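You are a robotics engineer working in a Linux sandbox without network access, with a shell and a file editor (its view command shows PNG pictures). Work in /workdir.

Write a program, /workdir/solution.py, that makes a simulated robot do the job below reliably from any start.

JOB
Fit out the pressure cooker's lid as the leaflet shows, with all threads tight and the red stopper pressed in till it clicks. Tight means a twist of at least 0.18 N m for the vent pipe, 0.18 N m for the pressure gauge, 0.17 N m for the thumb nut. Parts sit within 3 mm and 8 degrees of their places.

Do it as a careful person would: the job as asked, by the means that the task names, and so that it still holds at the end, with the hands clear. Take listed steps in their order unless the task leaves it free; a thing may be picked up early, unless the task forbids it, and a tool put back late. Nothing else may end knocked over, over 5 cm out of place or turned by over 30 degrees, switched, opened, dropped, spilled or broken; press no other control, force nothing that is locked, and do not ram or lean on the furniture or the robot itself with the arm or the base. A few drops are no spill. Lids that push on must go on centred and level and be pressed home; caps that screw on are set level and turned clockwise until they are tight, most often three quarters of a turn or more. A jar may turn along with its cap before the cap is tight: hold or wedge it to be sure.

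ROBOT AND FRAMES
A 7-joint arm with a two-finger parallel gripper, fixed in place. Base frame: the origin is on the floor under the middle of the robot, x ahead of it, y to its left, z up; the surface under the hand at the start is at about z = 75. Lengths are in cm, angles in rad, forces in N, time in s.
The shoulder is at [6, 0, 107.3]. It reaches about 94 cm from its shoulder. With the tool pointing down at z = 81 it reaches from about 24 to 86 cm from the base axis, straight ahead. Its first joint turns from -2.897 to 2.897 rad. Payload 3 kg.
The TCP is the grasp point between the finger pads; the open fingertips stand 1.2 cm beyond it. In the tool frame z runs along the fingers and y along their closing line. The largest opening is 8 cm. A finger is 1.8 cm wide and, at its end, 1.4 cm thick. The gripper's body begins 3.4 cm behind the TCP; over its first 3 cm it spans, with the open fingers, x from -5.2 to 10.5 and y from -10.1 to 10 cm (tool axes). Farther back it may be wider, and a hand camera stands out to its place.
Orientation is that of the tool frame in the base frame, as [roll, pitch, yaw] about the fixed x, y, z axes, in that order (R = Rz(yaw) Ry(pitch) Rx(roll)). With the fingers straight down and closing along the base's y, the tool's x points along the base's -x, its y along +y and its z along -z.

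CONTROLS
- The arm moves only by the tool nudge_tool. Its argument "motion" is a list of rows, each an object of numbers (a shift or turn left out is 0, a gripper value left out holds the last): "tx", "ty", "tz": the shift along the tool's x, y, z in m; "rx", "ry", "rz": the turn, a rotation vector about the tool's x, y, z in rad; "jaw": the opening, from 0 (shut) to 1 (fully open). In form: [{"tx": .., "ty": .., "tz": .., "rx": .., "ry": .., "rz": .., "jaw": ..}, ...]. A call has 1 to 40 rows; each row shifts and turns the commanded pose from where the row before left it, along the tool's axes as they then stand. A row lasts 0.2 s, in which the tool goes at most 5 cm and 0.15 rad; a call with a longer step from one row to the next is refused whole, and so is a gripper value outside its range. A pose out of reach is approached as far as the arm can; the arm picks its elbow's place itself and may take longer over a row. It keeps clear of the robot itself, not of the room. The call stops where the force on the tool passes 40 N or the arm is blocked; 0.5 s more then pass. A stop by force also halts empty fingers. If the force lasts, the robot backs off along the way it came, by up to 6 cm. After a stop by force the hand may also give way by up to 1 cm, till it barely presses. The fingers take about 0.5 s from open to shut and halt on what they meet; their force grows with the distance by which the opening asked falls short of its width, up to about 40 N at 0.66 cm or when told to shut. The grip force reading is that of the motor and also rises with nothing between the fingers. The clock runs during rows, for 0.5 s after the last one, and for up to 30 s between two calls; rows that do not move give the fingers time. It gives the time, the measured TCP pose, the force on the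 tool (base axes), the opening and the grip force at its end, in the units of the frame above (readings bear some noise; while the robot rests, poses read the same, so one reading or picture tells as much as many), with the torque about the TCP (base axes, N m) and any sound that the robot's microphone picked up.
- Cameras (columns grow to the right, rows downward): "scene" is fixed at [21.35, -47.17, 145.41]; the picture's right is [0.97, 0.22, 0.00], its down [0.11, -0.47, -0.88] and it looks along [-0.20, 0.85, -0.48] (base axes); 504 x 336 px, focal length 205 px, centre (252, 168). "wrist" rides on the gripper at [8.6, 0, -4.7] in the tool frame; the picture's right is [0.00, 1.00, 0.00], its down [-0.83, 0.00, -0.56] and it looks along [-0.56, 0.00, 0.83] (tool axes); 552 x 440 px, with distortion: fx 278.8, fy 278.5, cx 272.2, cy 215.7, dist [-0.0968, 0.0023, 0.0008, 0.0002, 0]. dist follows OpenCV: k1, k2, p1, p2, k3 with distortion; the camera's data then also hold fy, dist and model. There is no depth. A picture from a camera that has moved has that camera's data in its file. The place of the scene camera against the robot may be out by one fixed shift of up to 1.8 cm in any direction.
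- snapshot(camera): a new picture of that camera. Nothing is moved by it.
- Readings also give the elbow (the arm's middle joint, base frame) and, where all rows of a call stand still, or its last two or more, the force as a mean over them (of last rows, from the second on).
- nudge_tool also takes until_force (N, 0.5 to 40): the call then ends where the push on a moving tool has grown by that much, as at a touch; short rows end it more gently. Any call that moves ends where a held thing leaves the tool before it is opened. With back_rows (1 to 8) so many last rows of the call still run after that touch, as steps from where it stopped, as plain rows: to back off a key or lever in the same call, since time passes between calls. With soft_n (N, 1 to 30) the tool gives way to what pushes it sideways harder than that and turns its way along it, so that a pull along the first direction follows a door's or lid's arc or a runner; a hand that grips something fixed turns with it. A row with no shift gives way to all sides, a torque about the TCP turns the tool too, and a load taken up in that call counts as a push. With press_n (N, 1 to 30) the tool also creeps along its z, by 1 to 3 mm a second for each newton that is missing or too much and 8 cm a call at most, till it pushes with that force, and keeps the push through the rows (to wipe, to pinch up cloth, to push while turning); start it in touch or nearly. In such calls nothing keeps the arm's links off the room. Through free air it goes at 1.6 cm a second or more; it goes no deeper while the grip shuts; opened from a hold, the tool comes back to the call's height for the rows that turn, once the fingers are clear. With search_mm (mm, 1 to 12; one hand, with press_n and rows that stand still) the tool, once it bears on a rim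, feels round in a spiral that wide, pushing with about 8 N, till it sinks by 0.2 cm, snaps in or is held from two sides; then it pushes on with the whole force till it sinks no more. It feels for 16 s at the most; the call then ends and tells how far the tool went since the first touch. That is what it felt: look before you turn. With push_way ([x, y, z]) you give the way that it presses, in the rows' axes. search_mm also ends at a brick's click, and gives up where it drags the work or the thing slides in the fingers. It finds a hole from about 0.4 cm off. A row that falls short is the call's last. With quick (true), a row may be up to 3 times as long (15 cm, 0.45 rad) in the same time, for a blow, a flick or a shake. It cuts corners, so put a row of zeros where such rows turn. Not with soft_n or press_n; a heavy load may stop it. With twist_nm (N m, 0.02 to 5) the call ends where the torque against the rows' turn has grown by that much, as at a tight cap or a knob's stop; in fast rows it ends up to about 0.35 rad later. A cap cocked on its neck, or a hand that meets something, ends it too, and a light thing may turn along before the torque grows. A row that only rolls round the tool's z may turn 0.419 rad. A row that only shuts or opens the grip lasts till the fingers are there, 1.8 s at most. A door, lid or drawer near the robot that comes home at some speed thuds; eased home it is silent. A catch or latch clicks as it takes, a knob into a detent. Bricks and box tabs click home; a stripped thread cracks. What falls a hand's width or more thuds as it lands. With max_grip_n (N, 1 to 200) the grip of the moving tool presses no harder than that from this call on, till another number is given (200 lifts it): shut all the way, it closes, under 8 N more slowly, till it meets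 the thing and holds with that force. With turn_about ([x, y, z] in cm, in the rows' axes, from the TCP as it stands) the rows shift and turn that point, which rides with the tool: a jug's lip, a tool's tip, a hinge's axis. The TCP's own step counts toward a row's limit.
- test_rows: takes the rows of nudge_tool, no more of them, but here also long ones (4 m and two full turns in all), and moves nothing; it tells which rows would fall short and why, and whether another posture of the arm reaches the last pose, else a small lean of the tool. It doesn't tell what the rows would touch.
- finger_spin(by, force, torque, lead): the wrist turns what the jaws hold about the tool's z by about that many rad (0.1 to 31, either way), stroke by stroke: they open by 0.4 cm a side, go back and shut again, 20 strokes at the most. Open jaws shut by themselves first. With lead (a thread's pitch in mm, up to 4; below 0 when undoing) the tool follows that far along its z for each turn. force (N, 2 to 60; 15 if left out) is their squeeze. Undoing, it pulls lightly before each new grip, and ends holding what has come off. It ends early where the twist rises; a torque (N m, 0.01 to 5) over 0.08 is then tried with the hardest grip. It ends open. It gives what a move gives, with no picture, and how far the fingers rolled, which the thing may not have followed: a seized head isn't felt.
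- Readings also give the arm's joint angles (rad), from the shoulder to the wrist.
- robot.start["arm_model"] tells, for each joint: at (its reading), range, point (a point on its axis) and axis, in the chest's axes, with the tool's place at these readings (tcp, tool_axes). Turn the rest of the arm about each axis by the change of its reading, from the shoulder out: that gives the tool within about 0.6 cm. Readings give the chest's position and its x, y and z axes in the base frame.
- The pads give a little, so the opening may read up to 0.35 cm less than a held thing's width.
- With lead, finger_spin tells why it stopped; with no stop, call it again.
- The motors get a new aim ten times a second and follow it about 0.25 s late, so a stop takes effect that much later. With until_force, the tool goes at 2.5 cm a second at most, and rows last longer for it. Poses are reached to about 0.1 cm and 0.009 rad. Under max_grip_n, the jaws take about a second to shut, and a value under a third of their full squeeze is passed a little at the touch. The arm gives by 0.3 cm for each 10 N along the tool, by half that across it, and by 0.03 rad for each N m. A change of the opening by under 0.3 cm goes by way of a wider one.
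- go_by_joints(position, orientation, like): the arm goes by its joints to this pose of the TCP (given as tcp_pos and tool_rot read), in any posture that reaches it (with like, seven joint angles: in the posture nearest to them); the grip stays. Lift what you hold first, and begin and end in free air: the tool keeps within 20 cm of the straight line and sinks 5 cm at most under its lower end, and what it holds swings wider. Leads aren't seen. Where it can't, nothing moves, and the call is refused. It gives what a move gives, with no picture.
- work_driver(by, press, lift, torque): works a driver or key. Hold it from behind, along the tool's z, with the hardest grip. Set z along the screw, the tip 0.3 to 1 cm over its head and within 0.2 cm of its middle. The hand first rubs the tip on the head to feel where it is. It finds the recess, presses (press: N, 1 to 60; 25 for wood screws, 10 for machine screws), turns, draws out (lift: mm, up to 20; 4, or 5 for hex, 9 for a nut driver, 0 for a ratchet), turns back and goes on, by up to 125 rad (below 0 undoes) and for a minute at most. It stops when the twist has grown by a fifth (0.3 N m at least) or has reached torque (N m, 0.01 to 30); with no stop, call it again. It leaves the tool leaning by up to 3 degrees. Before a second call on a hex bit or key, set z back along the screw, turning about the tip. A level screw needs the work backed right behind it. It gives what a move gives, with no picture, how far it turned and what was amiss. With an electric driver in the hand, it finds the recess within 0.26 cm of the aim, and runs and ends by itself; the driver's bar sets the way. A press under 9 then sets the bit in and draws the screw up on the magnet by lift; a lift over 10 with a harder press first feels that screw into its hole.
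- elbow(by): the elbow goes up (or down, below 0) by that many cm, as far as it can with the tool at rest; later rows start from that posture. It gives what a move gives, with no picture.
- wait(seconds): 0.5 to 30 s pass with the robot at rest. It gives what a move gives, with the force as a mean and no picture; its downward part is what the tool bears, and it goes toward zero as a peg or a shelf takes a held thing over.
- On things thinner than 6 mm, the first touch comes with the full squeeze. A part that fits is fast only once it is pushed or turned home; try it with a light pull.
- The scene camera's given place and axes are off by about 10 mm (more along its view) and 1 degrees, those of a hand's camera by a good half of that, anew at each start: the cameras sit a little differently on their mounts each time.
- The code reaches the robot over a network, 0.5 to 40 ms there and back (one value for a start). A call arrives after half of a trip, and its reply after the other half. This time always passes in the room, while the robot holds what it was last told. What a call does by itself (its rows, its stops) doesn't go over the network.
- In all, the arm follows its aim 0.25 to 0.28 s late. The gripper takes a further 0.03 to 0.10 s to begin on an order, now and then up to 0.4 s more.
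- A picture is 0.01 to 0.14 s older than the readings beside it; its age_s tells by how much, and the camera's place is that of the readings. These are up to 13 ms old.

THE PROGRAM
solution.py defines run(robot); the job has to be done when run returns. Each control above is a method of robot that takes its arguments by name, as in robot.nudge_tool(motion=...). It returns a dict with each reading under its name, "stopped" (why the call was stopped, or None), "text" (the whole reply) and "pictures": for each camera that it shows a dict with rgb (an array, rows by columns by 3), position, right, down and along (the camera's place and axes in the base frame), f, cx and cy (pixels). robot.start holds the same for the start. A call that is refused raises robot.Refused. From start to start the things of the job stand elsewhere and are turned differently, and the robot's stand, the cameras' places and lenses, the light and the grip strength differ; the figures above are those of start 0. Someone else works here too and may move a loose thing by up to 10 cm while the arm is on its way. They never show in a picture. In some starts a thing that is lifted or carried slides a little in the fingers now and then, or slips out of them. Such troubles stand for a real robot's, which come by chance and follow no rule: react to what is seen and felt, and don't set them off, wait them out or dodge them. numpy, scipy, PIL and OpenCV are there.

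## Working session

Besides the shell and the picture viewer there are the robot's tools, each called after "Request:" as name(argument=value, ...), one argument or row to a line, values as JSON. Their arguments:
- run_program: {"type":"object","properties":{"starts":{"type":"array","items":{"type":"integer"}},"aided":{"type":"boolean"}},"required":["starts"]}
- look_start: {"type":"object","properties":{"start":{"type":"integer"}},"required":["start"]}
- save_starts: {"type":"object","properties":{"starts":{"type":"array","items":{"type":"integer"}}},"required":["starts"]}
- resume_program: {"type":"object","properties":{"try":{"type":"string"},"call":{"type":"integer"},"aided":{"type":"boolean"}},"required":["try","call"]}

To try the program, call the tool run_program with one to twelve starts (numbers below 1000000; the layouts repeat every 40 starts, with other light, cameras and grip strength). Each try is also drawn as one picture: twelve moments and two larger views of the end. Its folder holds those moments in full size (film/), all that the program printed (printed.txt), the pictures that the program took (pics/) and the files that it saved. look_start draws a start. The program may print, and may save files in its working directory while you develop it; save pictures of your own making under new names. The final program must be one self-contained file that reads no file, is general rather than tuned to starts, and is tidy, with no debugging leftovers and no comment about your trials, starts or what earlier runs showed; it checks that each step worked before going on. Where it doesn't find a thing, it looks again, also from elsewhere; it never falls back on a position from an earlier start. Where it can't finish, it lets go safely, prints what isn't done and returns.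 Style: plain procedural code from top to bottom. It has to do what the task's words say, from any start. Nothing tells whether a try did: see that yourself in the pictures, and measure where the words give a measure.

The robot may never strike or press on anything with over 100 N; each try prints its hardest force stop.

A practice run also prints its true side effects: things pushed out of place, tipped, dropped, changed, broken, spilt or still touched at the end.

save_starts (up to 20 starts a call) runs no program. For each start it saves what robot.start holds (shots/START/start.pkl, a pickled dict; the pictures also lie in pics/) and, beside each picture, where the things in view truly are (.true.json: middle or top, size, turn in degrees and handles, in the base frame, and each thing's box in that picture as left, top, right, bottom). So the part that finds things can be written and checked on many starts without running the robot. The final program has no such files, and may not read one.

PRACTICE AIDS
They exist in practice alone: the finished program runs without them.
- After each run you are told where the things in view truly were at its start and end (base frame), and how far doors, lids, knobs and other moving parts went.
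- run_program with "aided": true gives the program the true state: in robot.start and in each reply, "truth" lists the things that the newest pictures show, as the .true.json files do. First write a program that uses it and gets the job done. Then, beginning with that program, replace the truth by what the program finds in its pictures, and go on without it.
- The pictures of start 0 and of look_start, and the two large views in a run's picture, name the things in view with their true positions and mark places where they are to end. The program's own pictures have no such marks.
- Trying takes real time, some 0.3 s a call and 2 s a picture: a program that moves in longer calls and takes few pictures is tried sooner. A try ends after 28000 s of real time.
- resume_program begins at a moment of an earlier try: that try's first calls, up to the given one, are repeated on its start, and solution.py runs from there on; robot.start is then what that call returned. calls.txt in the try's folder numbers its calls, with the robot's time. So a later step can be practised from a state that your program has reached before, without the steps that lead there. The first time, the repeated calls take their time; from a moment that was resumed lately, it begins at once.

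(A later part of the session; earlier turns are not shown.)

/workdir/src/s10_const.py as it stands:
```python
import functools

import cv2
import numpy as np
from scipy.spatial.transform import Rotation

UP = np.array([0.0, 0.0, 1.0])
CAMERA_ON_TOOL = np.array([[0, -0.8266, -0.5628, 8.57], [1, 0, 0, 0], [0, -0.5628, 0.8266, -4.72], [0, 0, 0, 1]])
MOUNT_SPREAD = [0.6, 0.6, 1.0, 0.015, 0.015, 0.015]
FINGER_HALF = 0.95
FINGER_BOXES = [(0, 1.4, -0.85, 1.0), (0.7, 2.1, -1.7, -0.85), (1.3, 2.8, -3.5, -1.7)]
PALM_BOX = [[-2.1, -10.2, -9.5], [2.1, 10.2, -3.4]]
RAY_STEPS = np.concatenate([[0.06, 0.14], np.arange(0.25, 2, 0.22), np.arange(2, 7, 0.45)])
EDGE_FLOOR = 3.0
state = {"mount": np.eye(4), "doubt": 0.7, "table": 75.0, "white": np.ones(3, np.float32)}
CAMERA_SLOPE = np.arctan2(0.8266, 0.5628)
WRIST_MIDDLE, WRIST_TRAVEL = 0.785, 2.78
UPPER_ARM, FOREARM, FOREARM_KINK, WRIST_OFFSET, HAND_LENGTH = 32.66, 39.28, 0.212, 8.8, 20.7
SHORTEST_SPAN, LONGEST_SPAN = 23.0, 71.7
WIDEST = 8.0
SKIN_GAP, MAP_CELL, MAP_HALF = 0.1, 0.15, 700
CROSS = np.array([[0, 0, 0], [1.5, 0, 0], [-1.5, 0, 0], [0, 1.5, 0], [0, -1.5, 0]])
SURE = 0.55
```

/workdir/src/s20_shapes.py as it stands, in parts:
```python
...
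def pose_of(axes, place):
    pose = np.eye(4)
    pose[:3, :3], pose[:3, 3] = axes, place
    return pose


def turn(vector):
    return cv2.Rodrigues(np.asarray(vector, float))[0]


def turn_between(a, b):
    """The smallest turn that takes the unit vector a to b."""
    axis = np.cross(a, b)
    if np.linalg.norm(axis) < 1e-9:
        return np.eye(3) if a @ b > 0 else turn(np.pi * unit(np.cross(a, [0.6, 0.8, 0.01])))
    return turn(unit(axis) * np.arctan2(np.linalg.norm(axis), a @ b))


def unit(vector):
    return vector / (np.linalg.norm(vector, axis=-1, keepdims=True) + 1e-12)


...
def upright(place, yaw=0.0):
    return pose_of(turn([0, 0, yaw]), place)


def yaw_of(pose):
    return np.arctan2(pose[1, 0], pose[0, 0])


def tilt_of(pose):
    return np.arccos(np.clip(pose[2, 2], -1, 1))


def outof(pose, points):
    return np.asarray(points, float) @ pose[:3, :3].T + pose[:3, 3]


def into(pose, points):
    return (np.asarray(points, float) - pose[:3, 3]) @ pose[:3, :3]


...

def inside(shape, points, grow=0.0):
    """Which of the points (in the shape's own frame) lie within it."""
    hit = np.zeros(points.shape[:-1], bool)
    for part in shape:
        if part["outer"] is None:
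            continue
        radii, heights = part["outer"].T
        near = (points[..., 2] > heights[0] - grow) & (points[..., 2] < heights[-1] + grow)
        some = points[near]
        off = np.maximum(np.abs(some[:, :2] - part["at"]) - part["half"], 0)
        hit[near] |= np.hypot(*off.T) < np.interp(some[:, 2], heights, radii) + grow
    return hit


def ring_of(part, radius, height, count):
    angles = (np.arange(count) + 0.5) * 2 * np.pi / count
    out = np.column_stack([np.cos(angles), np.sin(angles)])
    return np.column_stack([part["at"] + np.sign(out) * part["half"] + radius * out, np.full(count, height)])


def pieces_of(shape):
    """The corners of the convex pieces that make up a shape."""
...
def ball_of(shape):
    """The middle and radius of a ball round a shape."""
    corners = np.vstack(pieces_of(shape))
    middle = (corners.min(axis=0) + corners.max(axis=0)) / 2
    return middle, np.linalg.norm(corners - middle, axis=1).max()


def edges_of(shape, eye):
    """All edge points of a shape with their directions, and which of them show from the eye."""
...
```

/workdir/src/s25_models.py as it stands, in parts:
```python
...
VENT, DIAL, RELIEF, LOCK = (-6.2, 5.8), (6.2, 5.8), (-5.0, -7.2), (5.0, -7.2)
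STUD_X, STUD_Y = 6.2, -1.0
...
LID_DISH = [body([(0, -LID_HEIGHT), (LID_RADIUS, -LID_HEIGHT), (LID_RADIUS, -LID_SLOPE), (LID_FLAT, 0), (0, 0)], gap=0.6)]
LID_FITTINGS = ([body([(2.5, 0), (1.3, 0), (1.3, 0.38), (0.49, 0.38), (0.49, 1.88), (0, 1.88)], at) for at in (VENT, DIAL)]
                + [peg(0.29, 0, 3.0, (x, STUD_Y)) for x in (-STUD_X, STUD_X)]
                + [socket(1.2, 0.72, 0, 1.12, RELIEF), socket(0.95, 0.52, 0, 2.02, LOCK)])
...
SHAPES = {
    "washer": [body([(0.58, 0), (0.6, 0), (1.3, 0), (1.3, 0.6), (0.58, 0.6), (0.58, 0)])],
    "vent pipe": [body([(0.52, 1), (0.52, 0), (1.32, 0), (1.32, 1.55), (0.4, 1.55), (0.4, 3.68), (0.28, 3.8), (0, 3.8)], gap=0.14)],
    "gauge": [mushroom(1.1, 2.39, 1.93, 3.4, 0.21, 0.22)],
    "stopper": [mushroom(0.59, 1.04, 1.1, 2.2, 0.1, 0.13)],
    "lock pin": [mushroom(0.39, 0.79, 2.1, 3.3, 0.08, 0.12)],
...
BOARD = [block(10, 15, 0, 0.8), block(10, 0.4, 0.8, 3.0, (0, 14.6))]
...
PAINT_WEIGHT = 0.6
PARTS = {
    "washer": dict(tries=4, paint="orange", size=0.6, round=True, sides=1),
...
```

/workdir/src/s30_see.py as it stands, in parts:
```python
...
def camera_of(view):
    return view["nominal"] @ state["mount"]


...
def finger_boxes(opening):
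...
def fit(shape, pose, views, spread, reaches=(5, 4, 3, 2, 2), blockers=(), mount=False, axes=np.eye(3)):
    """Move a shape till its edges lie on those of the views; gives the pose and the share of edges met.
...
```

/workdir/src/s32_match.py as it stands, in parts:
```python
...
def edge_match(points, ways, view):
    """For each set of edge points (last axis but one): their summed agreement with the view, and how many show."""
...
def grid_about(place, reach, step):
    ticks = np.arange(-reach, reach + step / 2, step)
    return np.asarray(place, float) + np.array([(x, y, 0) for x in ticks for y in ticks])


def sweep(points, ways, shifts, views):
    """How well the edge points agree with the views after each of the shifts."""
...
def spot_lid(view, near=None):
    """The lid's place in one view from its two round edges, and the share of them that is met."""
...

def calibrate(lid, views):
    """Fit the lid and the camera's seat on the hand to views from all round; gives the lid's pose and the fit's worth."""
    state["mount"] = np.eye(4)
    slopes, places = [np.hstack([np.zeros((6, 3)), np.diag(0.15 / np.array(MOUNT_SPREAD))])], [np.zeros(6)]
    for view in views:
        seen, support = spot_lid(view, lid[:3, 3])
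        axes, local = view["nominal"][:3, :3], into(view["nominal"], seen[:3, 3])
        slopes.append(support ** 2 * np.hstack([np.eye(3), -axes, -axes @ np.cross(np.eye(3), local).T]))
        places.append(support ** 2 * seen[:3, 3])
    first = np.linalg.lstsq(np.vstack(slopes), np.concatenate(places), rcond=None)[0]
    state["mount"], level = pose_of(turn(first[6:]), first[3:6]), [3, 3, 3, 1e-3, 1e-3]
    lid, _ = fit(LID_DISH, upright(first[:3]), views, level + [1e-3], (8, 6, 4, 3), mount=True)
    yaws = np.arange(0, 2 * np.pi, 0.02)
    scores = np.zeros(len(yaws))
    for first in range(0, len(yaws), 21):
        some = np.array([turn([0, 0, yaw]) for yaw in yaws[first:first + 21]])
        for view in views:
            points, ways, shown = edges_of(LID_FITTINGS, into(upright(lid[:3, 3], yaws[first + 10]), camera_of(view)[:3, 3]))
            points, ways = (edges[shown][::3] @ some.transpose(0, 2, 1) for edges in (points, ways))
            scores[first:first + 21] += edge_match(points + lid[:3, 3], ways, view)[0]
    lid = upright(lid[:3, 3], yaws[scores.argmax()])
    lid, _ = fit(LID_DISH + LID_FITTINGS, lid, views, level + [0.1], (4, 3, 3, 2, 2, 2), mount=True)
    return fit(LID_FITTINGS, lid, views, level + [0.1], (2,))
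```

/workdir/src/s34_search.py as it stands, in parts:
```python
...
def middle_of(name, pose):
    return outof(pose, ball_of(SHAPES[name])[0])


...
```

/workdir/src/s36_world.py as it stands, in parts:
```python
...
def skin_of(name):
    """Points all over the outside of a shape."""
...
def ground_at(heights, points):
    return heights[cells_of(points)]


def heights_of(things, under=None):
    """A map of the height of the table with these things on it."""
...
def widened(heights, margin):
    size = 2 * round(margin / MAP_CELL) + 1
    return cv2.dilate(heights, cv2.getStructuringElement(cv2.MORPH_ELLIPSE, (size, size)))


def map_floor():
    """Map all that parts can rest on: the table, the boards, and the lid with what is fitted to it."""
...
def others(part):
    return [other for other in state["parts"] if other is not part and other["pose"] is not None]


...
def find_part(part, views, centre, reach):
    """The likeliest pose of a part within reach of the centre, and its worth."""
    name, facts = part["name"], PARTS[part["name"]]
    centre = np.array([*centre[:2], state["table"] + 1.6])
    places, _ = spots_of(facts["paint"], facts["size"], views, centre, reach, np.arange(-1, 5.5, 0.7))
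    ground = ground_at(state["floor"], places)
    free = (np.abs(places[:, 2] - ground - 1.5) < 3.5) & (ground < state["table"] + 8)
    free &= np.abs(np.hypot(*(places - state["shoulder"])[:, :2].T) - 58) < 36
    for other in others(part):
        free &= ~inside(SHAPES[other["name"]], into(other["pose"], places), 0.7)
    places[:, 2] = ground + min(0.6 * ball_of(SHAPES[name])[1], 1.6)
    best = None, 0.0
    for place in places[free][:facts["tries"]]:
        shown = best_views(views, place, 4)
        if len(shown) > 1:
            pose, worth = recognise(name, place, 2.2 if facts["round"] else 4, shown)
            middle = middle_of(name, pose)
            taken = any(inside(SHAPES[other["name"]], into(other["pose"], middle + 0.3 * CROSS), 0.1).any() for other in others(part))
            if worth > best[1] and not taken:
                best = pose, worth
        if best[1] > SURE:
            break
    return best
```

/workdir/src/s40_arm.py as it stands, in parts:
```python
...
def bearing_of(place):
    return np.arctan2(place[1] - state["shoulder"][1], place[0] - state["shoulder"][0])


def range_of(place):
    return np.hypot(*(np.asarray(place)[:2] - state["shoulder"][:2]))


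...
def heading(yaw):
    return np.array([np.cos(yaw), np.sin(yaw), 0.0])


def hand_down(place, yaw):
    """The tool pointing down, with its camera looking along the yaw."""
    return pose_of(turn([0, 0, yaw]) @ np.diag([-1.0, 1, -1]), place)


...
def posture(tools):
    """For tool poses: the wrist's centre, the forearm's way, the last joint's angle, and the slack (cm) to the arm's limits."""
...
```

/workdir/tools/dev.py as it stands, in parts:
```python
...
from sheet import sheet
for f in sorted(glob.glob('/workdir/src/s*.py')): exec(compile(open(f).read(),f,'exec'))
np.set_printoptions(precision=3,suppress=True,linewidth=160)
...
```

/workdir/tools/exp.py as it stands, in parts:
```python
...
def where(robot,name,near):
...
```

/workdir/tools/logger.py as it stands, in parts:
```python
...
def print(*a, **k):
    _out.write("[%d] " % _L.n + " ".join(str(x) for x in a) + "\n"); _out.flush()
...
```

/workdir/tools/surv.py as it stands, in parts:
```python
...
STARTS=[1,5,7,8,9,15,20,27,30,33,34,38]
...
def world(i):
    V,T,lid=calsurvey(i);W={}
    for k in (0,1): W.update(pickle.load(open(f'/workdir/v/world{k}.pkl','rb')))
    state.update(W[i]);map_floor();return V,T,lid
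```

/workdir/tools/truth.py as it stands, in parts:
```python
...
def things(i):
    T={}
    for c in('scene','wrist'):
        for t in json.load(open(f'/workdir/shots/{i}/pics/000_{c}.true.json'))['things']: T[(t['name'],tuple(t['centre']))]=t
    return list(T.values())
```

```bash
cd /workdir; 
python - <<'E'
s=open('src/s25_models.py').read()
a=s.index('PARTS = {')
s=s[:a]+'''
# For each part, the easiest to find first: its paint and the size of that spot, how many spots to try,
# on how many sides it can lie, its grips (height, half height, width, turn), the heights of its foot over the lid
# when seated and when it first meets what guides it, how far it may fall home, and the twist that makes it tight.
PARTS = {
    "heat shield": dict(paint="green", size=3.0, tries=3, round=False, sides=2, grips=[(0.4, 0.4, 3.16, 0)],
                        seat=0.0, mouth=3.0, fall=0.6, twist=None),
    "handle": dict(paint="black", size=2.5, tries=3, round=False, sides=4,
                   grips=[(4.2, 0.58, 2.16, 0), (4.2, 0.58, 6.5, np.pi / 2)], seat=0.8, mouth=3.0, fall=0.6, twist=None),
    "weight": dict(paint="blue", size=0.7, tries=3, round=True, sides=2, grips=[(1.9, 0.9, 3.2, 0)],
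                   seat=2.55, mouth=4.78, fall=0.6, twist=None),
    "stopper": dict(paint="red", size=0.6, tries=3, round=True, sides=2, grips=[(1.62, 0.5, 2.08, 0)],
                    seat=0.05, mouth=1.12, fall=0.5, twist=None),
    "washer": dict(paint="orange", size=0.6, tries=4, round=True, sides=1, grips=[(0.3, 0.3, 2.6, 0)],
                   seat=0.38, mouth=1.88, fall=0.7, twist=None),
    "gauge": dict(paint="dial", size=1.4, tries=6, round=True, sides=2, grips=[(2.56, 0.62, 4.78, 0)],
                  seat=0.98, mouth=1.88, fall=0.0, twist=0.18),
    "lock pin": dict(paint="yellow", size=0.5, tries=3, round=True, sides=2, grips=[(2.66, 0.56, 1.58, 0)],
                     seat=0.0, mouth=2.02, fall=0.8, twist=None),
    "thumb nut": dict(paint="brass", size=0.6, tries=10, round=True, sides=1, grips=[(0.7, 0.7, 2.3, 0)],
                      seat=1.7, mouth=3.0, fall=0.0, twist=0.17),
    "vent pipe": dict(paint="steel", size=0.7, tries=10, round=True, sides=2, grips=[(0.78, 0.77, 2.62, 0)],
                      seat=0.98, mouth=1.88, fall=0.0, twist=0.18),
}
LEAFLET_STEPS = [("washer", VENT), ("washer", DIAL), ("vent pipe", VENT), ("gauge", DIAL), ("stopper", RELIEF),
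                 ("lock pin", LOCK), ("heat shield", (0, STUD_Y)), ("handle", (0, STUD_Y)),
                 ("thumb nut", (-STUD_X, STUD_Y)), ("thumb nut", (STUD_X, STUD_Y)), ("weight", VENT)]
'''
open('src/s25_models.py','w').write(s)

s=open('src/s10_const.py').read()
s+='''FOUND = 0.44
DOWN = np.diag([-1.0, 1, -1])
FINGER_TIP, FINGER_GAP, ELBOW_ROOM = 1.2, 0.08, 7.0
HAND_BOXES = [PALM_BOX, [[-3.2, -10.2, -9.5], [3.2, 10.2, -5]], [[-5.2, -1.8, -8.7], [-2, 1.8, -5]],
              [[7.7, -1.6, -9], [11.8, 1.6, -5.5]], [[3, -1.6, -11], [10, 1.6, -7.5]]]
HAND_RINGS = [(5, -10), (9.5, -12), (9.5, -16), (7, -21)]
STROKE = 1.5
'''
open('src/s10_const.py','w').write(s)

s=open('src/s20_shapes.py').read()
s=s.replace('''def yaw_of(pose):''','''def raised(pose, height):
    return pose_of(pose[:3, :3], pose[:3, 3] + height * UP)


def yaw_of(pose):''')
s=s.replace('''def inside(shape''','''def moved(shape, shift):
    """The shape shifted within its own frame."""
    x, y, z = shift
    return [{"at": part["at"] + [x, y], "half": part["half"], "profile": part["profile"] + [0, z],
             "outer": None if part["outer"] is None else part["outer"] + [0, z],
             "rims": part["rims"] + np.pad([x, y, 0, 0, z], (0, 6)), "walls": part["walls"] + [0, z, 0, 0, 0, 0]}
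            for part in shape]


def inside(shape''')
open('src/s20_shapes.py','w').write(s)

s=open('src/s32_match.py').read()
a=s.index('def calibrate')
s=s[:a]+'''def turn_lid(place, views, fittings):
    """The lid's pose at this place, turned so that its fittings agree best with the views."""
    yaws = np.arange(0, 2 * np.pi, 0.02)
    scores = np.zeros(len(yaws))
    for first in range(0, len(yaws), 21):
        some = np.array([turn([0, 0, yaw]) for yaw in yaws[first:first + 21]])
        for view in views:
            points, ways, shown = edges_of(fittings, into(upright(place, yaws[first + 10]), camera_of(view)[:3, 3]))
            points, ways = (edges[shown][::3] @ some.transpose(0, 2, 1) for edges in (points, ways))
            scores[first:first + 21] += edge_match(points + place, ways, view)[0]
    return upright(place, yaws[scores.argmax()])


def calibrate(lid, views):
    """Fit the lid and the camera's seat on the hand to views from all round; gives the lid's pose and the fit's worth."""
    state["mount"] = np.eye(4)
    slopes, places = [np.hstack([np.zeros((6, 3)), np.diag(0.15 / np.array(MOUNT_SPREAD))])], [np.zeros(6)]
    for view in views:
        seen, support = spot_lid(view, lid[:3, 3])
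        axes, local = view["nominal"][:3, :3], into(view["nominal"], seen[:3, 3])
        slopes.append(support ** 2 * np.hstack([np.eye(3), -axes, -axes @ np.cross(np.eye(3), local).T]))
        places.append(support ** 2 * seen[:3, 3])
    first = np.linalg.lstsq(np.vstack(slopes), np.concatenate(places), rcond=None)[0]
    state["mount"], level = pose_of(turn(first[6:]), first[3:6]), [3, 3, 3, 1e-3, 1e-3]
    lid, _ = fit(LID_DISH, upright(first[:3]), views, level + [1e-3], (8, 6, 4, 3), mount=True)
    lid = turn_lid(lid[:3, 3], views, LID_FITTINGS)
    lid, _ = fit(LID_DISH + LID_FITTINGS, lid, views, level + [0.1], (4, 3, 3, 2, 2, 2), mount=True)
    return fit(LID_FITTINGS, lid, views, level + [0.1], (2,))
'''
open('src/s32_match.py','w').write(s)

s=open('src/s36_world.py').read()
s=s.replace('''    for other in others(part):
        free &= ~inside(SHAPES[other["name"]], into(other["pose"], places), 0.7)
''','''    for other in others(part):
        free &= ~inside(SHAPES[other["name"]], into(other["pose"], places), 0.7)
    for mistake in part.get("mistakes", ()):
        free &= np.hypot(*(places - mistake)[:, :2].T) > 2
''')
s+='''

def fittings():
    """All that stands on the lid's top, as one shape."""
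    return LID_FITTINGS + [piece for part in state["parts"] if part["seat"] is not None
                           for piece in moved(SHAPES[part["name"]], part["seat"][:3, 3])]


def follow_lid(views, blockers=()):
    """Bring the lid's pose up to date after a small shift; tells whether the views show it there."""
    shape, lid, shifts = fittings(), state["lid"], grid_about(np.zeros(3), 1.2, 0.1)
    scores = 0
    for view in views:
        points, ways, shown = edges_of(shape, into(lid, camera_of(view)[:3, 3]))
        scores = scores + sweep(outof(lid, points[shown][::2]), ways[shown][::2] @ lid[:3, :3].T, shifts, [view])
    starts = lid, pose_of(lid[:3, :3], lid[:3, 3] + shifts[scores.argmax()])
    spread = [0.5, 0.5, 1e-3, 1e-4, 1e-4, 0.05]
    lid, support = max((fit(LID_DISH + shape, start, views, spread, (6, 4, 3, 2, 2), blockers) for start in starts),
                       key=lambda item: item[1])
    debug("lid", support, into(state["lid"], lid[:3, 3]), np.degrees(yaw_of(lid) - yaw_of(state["lid"])))  # DEV
    if support > LID_SEEN:
        state["lid"] = lid
        map_floor()
    return support > LID_SEEN
'''
open('src/s36_world.py','w').write(s)
open('src/s10_const.py','a').write('LID_SEEN = 0.42\n')
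s=open('src/s40_arm.py').read()
s=s.replace('np.diag([-1.0, 1, -1])','DOWN')
open('src/s40_arm.py','w').write(s)
E
cat > src/s50_plan.py <<'E'


# ---------------------------------------------------------------- planning

def box_points(box, gap):
    low, high = np.array(box, float)
    ticks = [np.linspace(a, b, int((b - a) / gap) + 2) for a, b in zip(low, high)]
    points = np.stack(np.meshgrid(*ticks), axis=-1).reshape(-1, 3)
    return points[np.any((points[:, :2] == low[:2]) | (points[:, :2] == high[:2]), axis=1) | (points[:, 2] == high[2])]


@functools.cache
def finger_points(opening):
    boxes = finger_boxes(opening)
    boxes[:2, 1, 2] = FINGER_TIP
    return np.vstack([box_points(box, 0.33 if i < 2 else 0.45) for i, box in enumerate(boxes)])


@functools.cache
def hand_points():
    axis = {"at": np.zeros(2), "half": np.zeros(2)}
    return np.vstack([box_points(box, 1.3) for box in HAND_BOXES] + [ring_of(axis, *ring, 44) for ring in HAND_RINGS])


def gap_under(tools, points, heights):
    """For each pose of the tool, the least height of these points of it over the map."""
    gaps = [np.zeros(0)]
    for some in np.array_split(tools, len(tools) // 400 + 1):
        places = points @ some[:, :3, :3].transpose(0, 2, 1) + some[:, None, :3, 3]
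        gaps.append((places[..., 2] - ground_at(heights, places)).min(axis=1))
    return np.concatenate(gaps)


def gap_under_arm(tools, heights):
    """The least height of the hand's body, the wrist and the forearm over the map, less what they should keep."""
    wrist, forearm, _, _ = posture(tools)
    balls = (wrist[:, None] - np.array([0, 8, 16])[:, None] * forearm[:, None])[:, :, None] + 4 * CROSS
    under_arm = (balls[..., 2] - ground_at(heights, balls)).min(axis=(1, 2))
    return np.minimum(gap_under(tools, hand_points(), heights) - 0.3, under_arm - ARM_RADIUS)


def obstacles(without=None):
    """The map of heights with all loose parts on it."""
    return heights_of([part for part in others(without) if part["seat"] is None], state["floor"])


def strain(tools):
    """A cost for each pose of the tool that grows toward the arm's limits, and is endless beyond them."""
    _, _, roll, slack = posture(tools)
    cost = 0.12 * (roll + WRIST_MIDDLE) ** 2 + 0.5 * np.maximum(2.5 - slack, 0)
    return np.where((slack > 0.3) & (tools[..., 2, 2] < -0.55), cost, np.inf)


def room_for(tools, width, opening, maps):
    """How far over each pose the fingers must stay as they open and shut, and a cost for coming close to things."""
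    fine, coarse = maps
    fingers = np.minimum(*(gap_under(tools, finger_points(span), fine) for span in (width, opening)))
    hand = gap_under_arm(tools, coarse)
    crowding = np.clip(0.15 - gap_under(tools, finger_points(opening), coarse), 0, 0.8) + 0.5 * np.clip(0.8 - hand, 0, 1)
    return np.maximum(np.maximum(FINGER_GAP - fingers, -hand), 0), crowding


def maps_of(heights):
    return widened(heights, 0.15), widened(heights, 0.75)


@functools.cache
def holds_of(name):
    """Ways to hold a part: its pose in the tool's frame, its width there, its lean from the fingers, and a cost."""
    holds = []
    for height, half, width, across in PARTS[name]["grips"]:
        for lean in np.radians(np.arange(-180, 180, 7.5)):
            axes = turn([0, lean, 0]) @ DOWN @ turn([0, 0, across])
            for aside in (0, -0.45, 0.45) if abs(lean) > 0.2 else (0,):
                for depth in (0.25, 0.45, 0.6, 0.75, 0.9, 1.0):
                    line = [aside, 0, depth] + np.outer(np.linspace(-half, half, 21), axes[:, 2])
                    covered = 2 * half * np.mean((np.abs(line[:, 0]) < 0.85) & (np.abs(line[:, 2] - 0.18) < 1))
                    cost = max(1.2 - covered, 0) + 0.6 * abs(aside) + 1.2 * abs(lean) + 0.6 * depth ** 2 + 0.1 * across
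                    if covered > 0.42:
                        holds.append((pose_of(axes, [aside, 0, depth] - height * axes[:, 2]), width, abs(lean), cost))
    return holds


def spins_of(name):
    """The turns about its own axis that leave a part the same."""
    count = 32 if PARTS[name]["round"] else 2
    return np.array([upright(np.zeros(3), yaw) for yaw in np.arange(count) * 2 * np.pi / count])


def tidied(name, pose):
    """The same part, stood straight if it nearly is; a round one with its y axis level."""
    middle, axis = middle_of(name, pose), pose[:3, 2]
    axes = turn_between(axis, np.sign(axis[2]) * UP) @ pose[:3, :3] if abs(axis[2]) > 0.997 else pose[:3, :3]
    if PARTS[name]["round"]:
        level = unit(np.cross(UP, axes[:, 2] if abs(axis[2]) <= 0.997 else heading(bearing_of(middle))))
        axes = np.column_stack([np.cross(level, axes[:, 2]), level, axes[:, 2]])
    return pose_of(axes, middle - axes @ ball_of(SHAPES[name])[0])


def turned_over(name, pose):
    axes = pose[:3, :3] @ DOWN
    return pose_of(axes, middle_of(name, pose) - axes @ ball_of(SHAPES[name])[0])


def seat_of(part):
    return state["lid"] @ upright([*part["place"], PARTS[part["name"]]["seat"]])


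def plan_seat(part, held, width, maps):
    """The best pose of the tool with the part seated, how far over it the hand must stay, and the cost."""
    facts = PARTS[part["name"]]
    lean = np.arccos(np.clip(-held[2, 2], -1, 1))
    if lean > (0.06 if facts["twist"] else 1.2 if facts["round"] else 0.5):
        return None, 0.0, np.inf
    tools = seat_of(part) @ spins_of(part["name"]) @ np.linalg.inv(held)
    short, crowding = room_for(tools, width, width + 1.0, maps)
    costs = np.where(short <= facts["fall"], strain(tools) + 0.5 * crowding + 1.5 * short, np.inf)
    if facts["twist"]:
        costs = np.mean([np.roll(costs, step) for step in range(round(STROKE * len(tools) / (2 * np.pi)) + 1)], axis=0)
    return tools[costs.argmin()], short[costs.argmin()], costs.min()


def set_downs(name, held, width):
    """Poses of the tool that put a held part on level ground at the origin, and their costs, the best first."""
    tools = np.array([pose_of(turn([0, lean, 0]) @ DOWN, np.zeros(3)) for lean in np.radians(np.arange(-50, 51, 2.5))])
    poses = tools @ held
    low = (np.vstack(pieces_of(SHAPES[name])) @ poses[:, 2, :3].T + poses[:, 2, 3]).min(axis=0)
    hand = np.minimum((finger_points(width) @ tools[:, 2, :3].T).min(axis=0) - FINGER_GAP,
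                      (hand_points() @ tools[:, 2, :3].T).min(axis=0) - 0.4)
    drop = np.maximum(low - hand + 0.02, 0)
    tools[:, :3, 3] = -poses[:, :3, 3] * [1, 1, 0] + np.outer(drop - low, UP)
    costs = 4 * np.arccos(np.clip(poses[:, 2, 2], -1, 1)) + 3 * drop
    order = [i for i in np.argsort(costs) if drop[i] < 0.5]
    return tools[order], costs[order]


def plan_grasp(part):
    """The best grasp: one from which the part goes straight to its seat, or else one that sets it down most upright."""
    name, pose = part["name"], tidied(part["name"], part["pose"])
    alike = [pose, turned_over(name, pose)] if PARTS[name]["sides"] == 1 or name == "heat shield" else [pose]
    poses = np.concatenate([same @ spins_of(name) for same in alike])
    maps, with_part = maps_of(obstacles(part)), maps_of(obstacles())
    best, limit = None, np.inf
    for held, width, lean, cost in sorted(holds_of(name), key=lambda hold: hold[3]):
        if cost > limit:
            break
        tools = poses @ np.linalg.inv(held)
        costs = cost + strain(tools)
        for failed in part["failed"]:
            costs += 1.5 * (np.einsum("nij,ij->n", tools[:, :3, :3], failed[:3, :3]) > 2.8)
        tools, costs = tools[costs < limit], costs[costs < limit]
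        for margin, extra in ((1.4, 0), (0.8, 0.6), (2.4, 0.6)) if len(tools) else ():
            opening = min(width + margin, WIDEST)
            short, crowding = room_for(tools, width, opening, maps)
            clear = (short == 0) & (room_for(tools, opening, opening, with_part)[0] == 0)
            total = np.where(clear, costs + crowding + extra, np.inf)
            if total.min() < limit:
                onward = plan_seat(part, held, width, maps)[2]
                if np.isinf(onward):
                    onward = REGRASP_COST + min(set_downs(name, held, width)[1], default=np.inf)
                if total.min() + onward < limit:
                    limit = total.min() + onward
                    best = {"tool": tools[total.argmin()], "held": held, "width": width, "opening": opening}
                break
    debug("grasp", name, limit, best and (best["held"][:3, 3], np.degrees(tilt_of(best["held"])) - 180, np.degrees(tilt_of(best["tool"])) - 180, best["opening"], np.round(posture(best["tool"])[2:], 2)))  # DEV
    return best


def plan_set_down(part, held, width):
    """The pose of the tool that puts the held part down, as upright as can be, on a clear and level spot."""
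    name, heights = part["name"], obstacles(part)
    maps = maps_of(heights)
    uneven = [widened(heights, reach) + widened(-heights, reach) > 0.1 for reach in (1.5, 3)]
    spots = grid_about(state["lid"][:3, 3], 50, 2)
    spots[:, 2] = ground_at(heights, spots)
    inset = np.array([cv2.pointPolygonTest(state["top"], spot[:2].tolist(), True) for spot in spots])
    spots = spots[(inset > 4) & (spots[:, 2] < state["table"] + 1) & ~ground_at(uneven[0], spots)]
    spots = spots[[abs(range_of(spot) - 55) < 19 for spot in spots]]
    places = np.array([upright(spot, yaw) for spot in spots for yaw in np.arange(16) * np.pi / 8]).reshape(-1, 4, 4)
    way = 0.015 * np.linalg.norm(places[:, :2, 3] - state["tool"][:2, 3], axis=1)
    best, limit = None, np.inf
    for tool, cost in zip(*set_downs(name, held, width)):
        if cost + 0.7 > limit:
            break
        base = outof(tool @ held, skin_of(name)[::40]) @ places[:, :3, :3].transpose(0, 2, 1) + places[:, None, :3, 3]
        near, far = (ground_at(mask, base).mean(axis=1) for mask in uneven)
        tools = places @ tool
        costs = np.where(near == 0, cost + strain(tools) + way + 2 * far, np.inf)
        order = np.argsort(costs)[:min(400, np.count_nonzero(costs < limit))]
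        short, crowding = room_for(tools[order], width, min(width + 1.4, WIDEST), maps)
        costs = np.where(short == 0, costs[order] + crowding, np.inf)
        if len(costs) and costs.min() < limit:
            best, limit = tools[order[costs.argmin()]], costs.min()
    return best
E
sed -i 's/FINGER_TIP, FINGER_GAP, ELBOW_ROOM = 1.2, 0.08, 7.0/FINGER_TIP, FINGER_GAP, ARM_RADIUS = 1.2, 0.08, 7.5/' src/s10_const.py; echo 'REGRASP_COST = 5.0' >> src/s10_const.py
sed -i "s/^for f in sorted(glob/def debug(*a): print(' '.join(str(np.round(x,2)) if isinstance(x,(float,np.floating)) else str(x) for x in a))\nfor f in sorted(glob/" tools/dev.py
cat > tools/t_plan.py <<'E'
exec(open('/workdir/tools/surv.py').read())
def debug(*a): pass
def prepare(i):
    V,T,lid=world(i)
    P=list(state['parts']);state['parts']=[]
    for n,pl in LEAFLET_STEPS:
        p=[q for q in P if q['name']==n][0];P=[q for q in P if q is not p];p.update(place=pl,failed=[]);state['parts'].append(p)
    pts=[outof(s['pose'],np.vstack(pieces_of(BOARD))) for s in state['stands'] if 'board' in s['name']]+[outof(lid,np.vstack(pieces_of(LID_DISH)))]
    state['top']=cv2.convexHull(np.vstack(pts)[:,:2].astype(np.float32));state['tool']=hand_down(lid[:3,3]+10*UP,0)
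    return V,T,lid
if __name__=='__main__':
  for i in STARTS[int(sys.argv[1])::2]:
    V,T,lid=prepare(i);print('start',i)
    for p in state['parts']:
        n=p['name']
        for k in range(3):
            t0=time.time();g=plan_grasp(p);t1=time.time()
            s=f"  {n:11s} tilt {np.degrees(tilt_of(p['pose'])):3.0f} r {range_of(p['pose'][:3,3]):.0f} "
            if g is None: print(s,'NO GRASP!!');break
            h=g['held'];c=outof(h,[0,0,PARTS[n]['grips'][0][0]])
            s+=f"lean {np.degrees(np.arctan2(h[0,2],-h[2,2])):4.0f} off {c[0]:.2f} {c[2]:.2f} tool {180-np.degrees(tilt_of(g['tool'])):.0f} ytilt {np.degrees(np.arcsin(g['tool'][2,1])):.0f} w {g['width']} o {g['opening']-g['width']:.1f} roll {posture(g['tool'])[2]:.1f} slack {posture(g['tool'])[3]:.1f} t {t1-t0:.1f}"
            tool,short,cost=plan_seat(p,h,g['width'],maps_of(obstacles(p)))
            if np.isfinite(cost):
                if abs(h[0,2])>.01 or tilt_of(p['pose'])>.1 or short>.3 or i==1: print(s,f"| seat short {short:.2f} cost {cost:.1f} roll {posture(tool)[2]:.1f}")
                break
            tool=plan_set_down(p,h,g['width'])
            if tool is None: print(s,'NO SPOT!!');break
            q=tool@h;print(s,f"| set down tilt {np.degrees(tilt_of(q)):.0f} tool {180-np.degrees(tilt_of(tool)):.0f} r {range_of(q[:3,3]):.0f} t {time.time()-t1:.1f}")
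            g0=float(ground_at(state['floor'],q[:3,3]))
            if tilt_of(q)<.5: p['pose']=upright([*q[:2,3],g0],yaw_of(q))
            else:
                a=unit(q[:3,2]*[1,1,0]);p['pose']=pose_of(turn_between(UP,unit(a+.3*UP)),[*q[:2,3],0]);p['pose'][2,3]=g0-outof(p['pose'],skin_of(n))[:,2].min()
        p['seat']=np.linalg.inv(lid)@seat_of(p);map_floor()
E
export OMP_NUM_THREADS=1 OPENBLAS_NUM_THREADS=1
(python tools/t_plan.py 0 > /tmp/o0 2>&1 & python tools/t_plan.py 1 > /tmp/o1 2>&1; wait); cat /tmp/o0 /tmp/o1
```

```text
start 1
  washer      tilt   2 r 56 lean    0 off 0.00 0.90 tool 0 ytilt -0 w 2.6 o 1.4 roll -0.8 slack 4.4 t 0.4 | seat short 0.08 cost 0.2 roll -0.9
  washer      tilt   1 r 62 lean    0 off 0.00 0.90 tool 0 ytilt -0 w 2.6 o 1.4 roll -0.8 slack 5.4 t 0.4 | seat short 0.08 cost 0.2 roll -0.7
  vent pipe   tilt   2 r 59 lean    0 off 0.00 0.60 tool 0 ytilt 0 w 2.62 o 1.4 roll -0.2 slack 4.7 t 0.2 | seat short 0.00 cost 0.0 roll -1.7
  gauge       tilt   1 r 65 lean    0 off 0.00 0.25 tool 0 ytilt 0 w 4.78 o 1.4 roll -0.8 slack 6.1 t 0.1 | seat short 0.00 cost 0.0 roll -1.5
  stopper     tilt  67 r 84  NO GRASP!!
  lock pin    tilt   2 r 79 lean   -7 off 0.00 0.75 tool 8 ytilt 0 w 1.58 o 1.4 roll 0.4 slack 3.7 t 0.5 | seat short 0.01 cost 0.1 roll -1.3
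  heat shield tilt   0 r 58 lean    0 off 0.00 0.90 tool 0 ytilt -0 w 3.16 o 1.4 roll -2.1 slack 4.8 t 0.3 | seat short 0.00 cost 0.1 roll -1.3
  handle      tilt   0 r 68 lean    0 off 0.00 0.25 tool 0 ytilt -0 w 2.16 o 1.4 roll -1.3 slack 6.7 t 0.1 | seat short 0.00 cost 0.0 roll -1.3
  thumb nut   tilt   1 r 57 lean    0 off 0.00 0.60 tool 0 ytilt -0 w 2.3 o 1.4 roll -1.2 slack 4.4 t 0.2 | seat short 0.00 cost 0.3 roll -2.0
  thumb nut   tilt   3 r 45 lean    0 off 0.00 0.75 tool 0 ytilt 0 w 2.3 o 1.4 roll -0.8 slack 2.3 t 0.5 | seat short 0.00 cost 0.4 roll -2.2
  weight      tilt   1 r 65 lean    0 off 0.00 0.25 tool 0 ytilt 0 w 3.2 o 1.4 roll -0.8 slack 6.1 t 0.1 | seat short 0.00 cost 0.0 roll -0.9
start 7
  gauge       tilt  57 r 73 lean  -15 off 0.00 0.45 tool 42 ytilt -9 w 4.78 o 1.4 roll -0.8 slack 2.8 t 2.0 | set down tilt 0 tool 15 r 65 t 0.4
  lock pin    tilt   2 r 84 lean  -23 off 0.00 0.75 tool 23 ytilt 0 w 1.58 o 1.4 roll 0.0 slack 2.7 t 0.7 | seat short 0.22 cost 0.7 roll -2.1
  thumb nut   tilt  30 r 47 lean   30 off -0.45 0.75 tool 11 ytilt 11 w 2.3 o 1.4 roll -0.6 slack 3.9 t 5.0 | set down tilt 0 tool 30 r 61 t 0.4
start 9
  vent pipe   tilt 115 r 83 lean  135 off 0.00 0.45 tool 20 ytilt 0 w 2.62 o 1.4 roll -2.9 slack 2.2 t 1.2 | set down tilt 90 tool 45 r 70 t 0.5
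  vent pipe   tilt  73 r 70 lean   68 off 0.00 0.75 tool 12 ytilt 11 w 2.62 o 1.4 roll -1.9 slack 5.7 t 2.7 | set down tilt 23 tool 45 r 67 t 0.5
start 20
  stopper     tilt 176 r 72 lean -128 off -0.45 1.00 tool 53 ytilt -0 w 2.08 o 1.4 roll -1.0 slack 4.3 t 3.6 | set down tilt 98 tool 30 r 74 t 0.4
  stopper     tilt  73 r 74 lean  -30 off 0.00 0.75 tool 43 ytilt 0 w 2.08 o 1.4 roll -1.0 slack 3.3 t 1.1 | seat short 0.39 cost 1.1 roll -2.0
  lock pin    tilt   7 r 68 lean    0 off 0.00 0.60 tool 7 ytilt 3 w 1.58 o 1.4 roll -0.8 slack 5.8 t 0.1 | seat short 0.04 cost 0.1 roll -0.7
  thumb nut   tilt   1 r 84 lean  -23 off 0.00 0.90 tool 23 ytilt -0 w 2.3 o 1.4 roll -0.3 slack 2.4 t 3.2 | set down tilt 0 tool 22 r 73 t 0.5
  thumb nut   tilt   7 r 47 lean    0 off 0.00 0.75 tool 7 ytilt -1 w 2.3 o 1.4 roll -0.1 slack 0.6 t 2.0 | seat short 0.00 cost 0.4 roll -2.5
  weight      tilt   1 r 78 lean   -7 off 0.00 0.25 tool 8 ytilt -0 w 3.2 o 1.4 roll -0.9 slack 3.5 t 0.1 | seat short 0.00 cost 0.0 roll -0.8
start 30
  vent pipe   tilt   0 r 82 lean   15 off 0.00 0.75 tool 15 ytilt -0 w 2.62 o 1.4 roll -2.6 slack 2.6 t 2.1 | set down tilt 0 tool 15 r 64 t 0.4
  handle      tilt  93 r 51 lean   90 off 0.00 0.25 tool 3 ytilt 0 w 6.5 o 1.4 roll -0.9 slack 2.2 t 1.4 | set down tilt 40 tool 50 r 65 t 0.4
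  handle      tilt  73 r 65  NO GRASP!!
start 34
  lock pin    tilt 138 r 56 lean  128 off -0.45 0.90 tool 13 ytilt -8 w 1.58 o 1.4 roll 1.8 slack 2.3 t 4.4 | set down tilt 78 tool 50 r 58 t 0.4
  lock pin    tilt  73 r 58 lean   53 off -0.45 0.90 tool 21 ytilt 0 w 1.58 o 1.4 roll -1.7 slack 1.2 t 1.7 | seat short 0.02 cost 0.1 roll -0.7
  handle      tilt   0 r 79 lean   -7 off 0.00 0.25 tool 8 ytilt -0 w 6.5 o 1.4 roll -0.1 slack 4.0 t 0.0 | seat short 0.00 cost 0.0 roll -0.2
  thumb nut   tilt   1 r 85 lean  -23 off 0.45 0.90 tool 23 ytilt -0 w 2.3 o 1.4 roll -0.5 slack 0.8 t 2.8 | set down tilt 0 tool 22 r 72 t 0.4
start 5
  vent pipe   tilt  26 r 60 lean    0 off 0.00 0.75 tool 26 ytilt 5 w 2.62 o 1.4 roll -0.8 slack 8.1 t 0.3 | seat short 0.00 cost 0.0 roll -1.5
  gauge       tilt   1 r 85 lean  -30 off 0.00 0.45 tool 30 ytilt 0 w 4.78 o 1.4 roll -0.0 slack 2.7 t 1.4 | set down tilt 0 tool 30 r 68 t 0.5
  lock pin    tilt  86 r 90  NO GRASP!!
  thumb nut   tilt  29 r 65 lean   -7 off 0.00 0.75 tool 22 ytilt 0 w 2.3 o 1.4 roll -1.4 slack 4.3 t 7.2 | set down tilt 0 tool 8 r 72 t 0.4
  weight      tilt  86 r 70 lean  -45 off -0.45 0.60 tool 42 ytilt -11 w 3.2 o 1.4 roll -0.6 slack 0.7 t 1.3 | seat short 0.00 cost 0.4 roll -2.6
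start 8
  vent pipe   tilt  21 r 44 lean   23 off 0.00 0.75 tool 8 ytilt -8 w 2.62 o 1.4 roll 0.3 slack 3.0 t 2.7 | set down tilt 2 tool 20 r 58 t 0.4
  thumb nut   tilt   1 r 81 lean  -15 off 0.00 0.75 tool 15 ytilt -0 w 2.3 o 1.4 roll -0.5 slack 2.9 t 3.9 | set down tilt 2 tool 12 r 69 t 0.5
  thumb nut   tilt  91 r 64 lean  -45 off 0.00 0.90 tool 46 ytilt 0 w 2.3 o 1.4 roll 0.6 slack 3.5 t 3.7 | set down tilt 15 tool 30 r 73 t 0.4
start 15
  vent pipe   tilt   1 r 82 lean   23 off 0.00 0.75 tool 22 ytilt 0 w 2.62 o 1.4 roll -2.3 slack 3.6 t 2.1 | set down tilt 2 tool 20 r 65 t 0.5
  gauge       tilt  57 r 70 lean  -38 off 0.00 0.25 tool 21 ytilt -9 w 4.78 o 1.4 roll -0.2 slack 2.1 t 1.7 | set down tilt 3 tool 35 r 64 t 0.5
  stopper     tilt   8 r 62 lean    0 off 0.00 0.75 tool 8 ytilt -3 w 2.08 o 1.4 roll -0.9 slack 3.6 t 0.1 | seat short 0.00 cost 0.0 roll -0.7
  weight      tilt  87 r 64 lean   75 off 0.45 0.75 tool 16 ytilt 11 w 3.2 o 1.4 roll -1.6 slack 7.7 t 3.4 | set down tilt 25 tool 50 r 61 t 0.4
start 27
  vent pipe   tilt 111 r 38 lean  105 off 0.00 0.60 tool 12 ytilt -10 w 2.62 o 1.4 roll 1.3 slack 2.0 t 2.7 | set down tilt 55 tool 50 r 53 t 0.5
  vent pipe   tilt  73 r 53 lean   53 off -0.45 0.75 tool 21 ytilt 0 w 2.62 o 1.4 roll -1.9 slack 1.8 t 2.4 | set down tilt 3 tool 50 r 58 t 0.5
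  stopper     tilt   6 r 46 lean    7 off 0.00 0.75 tool 2 ytilt -1 w 2.08 o 1.4 roll -0.5 slack 2.7 t 0.3 | seat short 0.10 cost 0.2 roll -0.8
  thumb nut   tilt   4 r 29 lean   15 off -0.45 0.75 tool 15 ytilt -0 w 2.3 o 1.4 roll -0.1 slack 3.4 t 6.0 | set down tilt 0 tool 15 r 64 t 0.5
  weight      tilt   2 r 78 lean   30 off 0.00 0.25 tool 30 ytilt -0 w 3.2 o 1.4 roll -1.5 slack 4.5 t 0.4 | seat short 0.00 cost 0.0 roll -0.8
start 33
  gauge       tilt   0 r 88 lean   38 off 0.00 0.60 tool 37 ytilt 0 w 4.78 o 1.4 roll -2.4 slack 0.3 t 1.0 | set down tilt 0 tool 38 r 71 t 0.4
  thumb nut   tilt  30 r 68 lean    0 off 0.00 0.75 tool 30 ytilt 0 w 2.3 o 1.4 roll 0.8 slack 5.5 t 1.3 | seat short 0.00 cost 0.4 roll -2.3
start 38
  vent pipe   tilt  92 r 52 lean   82 off 0.45 0.90 tool 9 ytilt 0 w 2.62 o 1.4 roll -1.3 slack 2.4 t 2.7 | set down tilt 32 tool 50 r 64 t 0.4
  vent pipe   tilt  73 r 64 lean   45 off -0.45 0.75 tool 28 ytilt 0 w 2.62 o 1.4 roll -2.0 slack 4.9 t 2.2 | set down tilt 0 tool 45 r 63 t 0.4
  stopper     tilt   0 r 40 lean    7 off 0.00 0.75 tool 7 ytilt -0 w 2.08 o 1.4 roll -0.7 slack 2.8 t 0.3 | seat short 0.10 cost 0.2 roll -0.8
```

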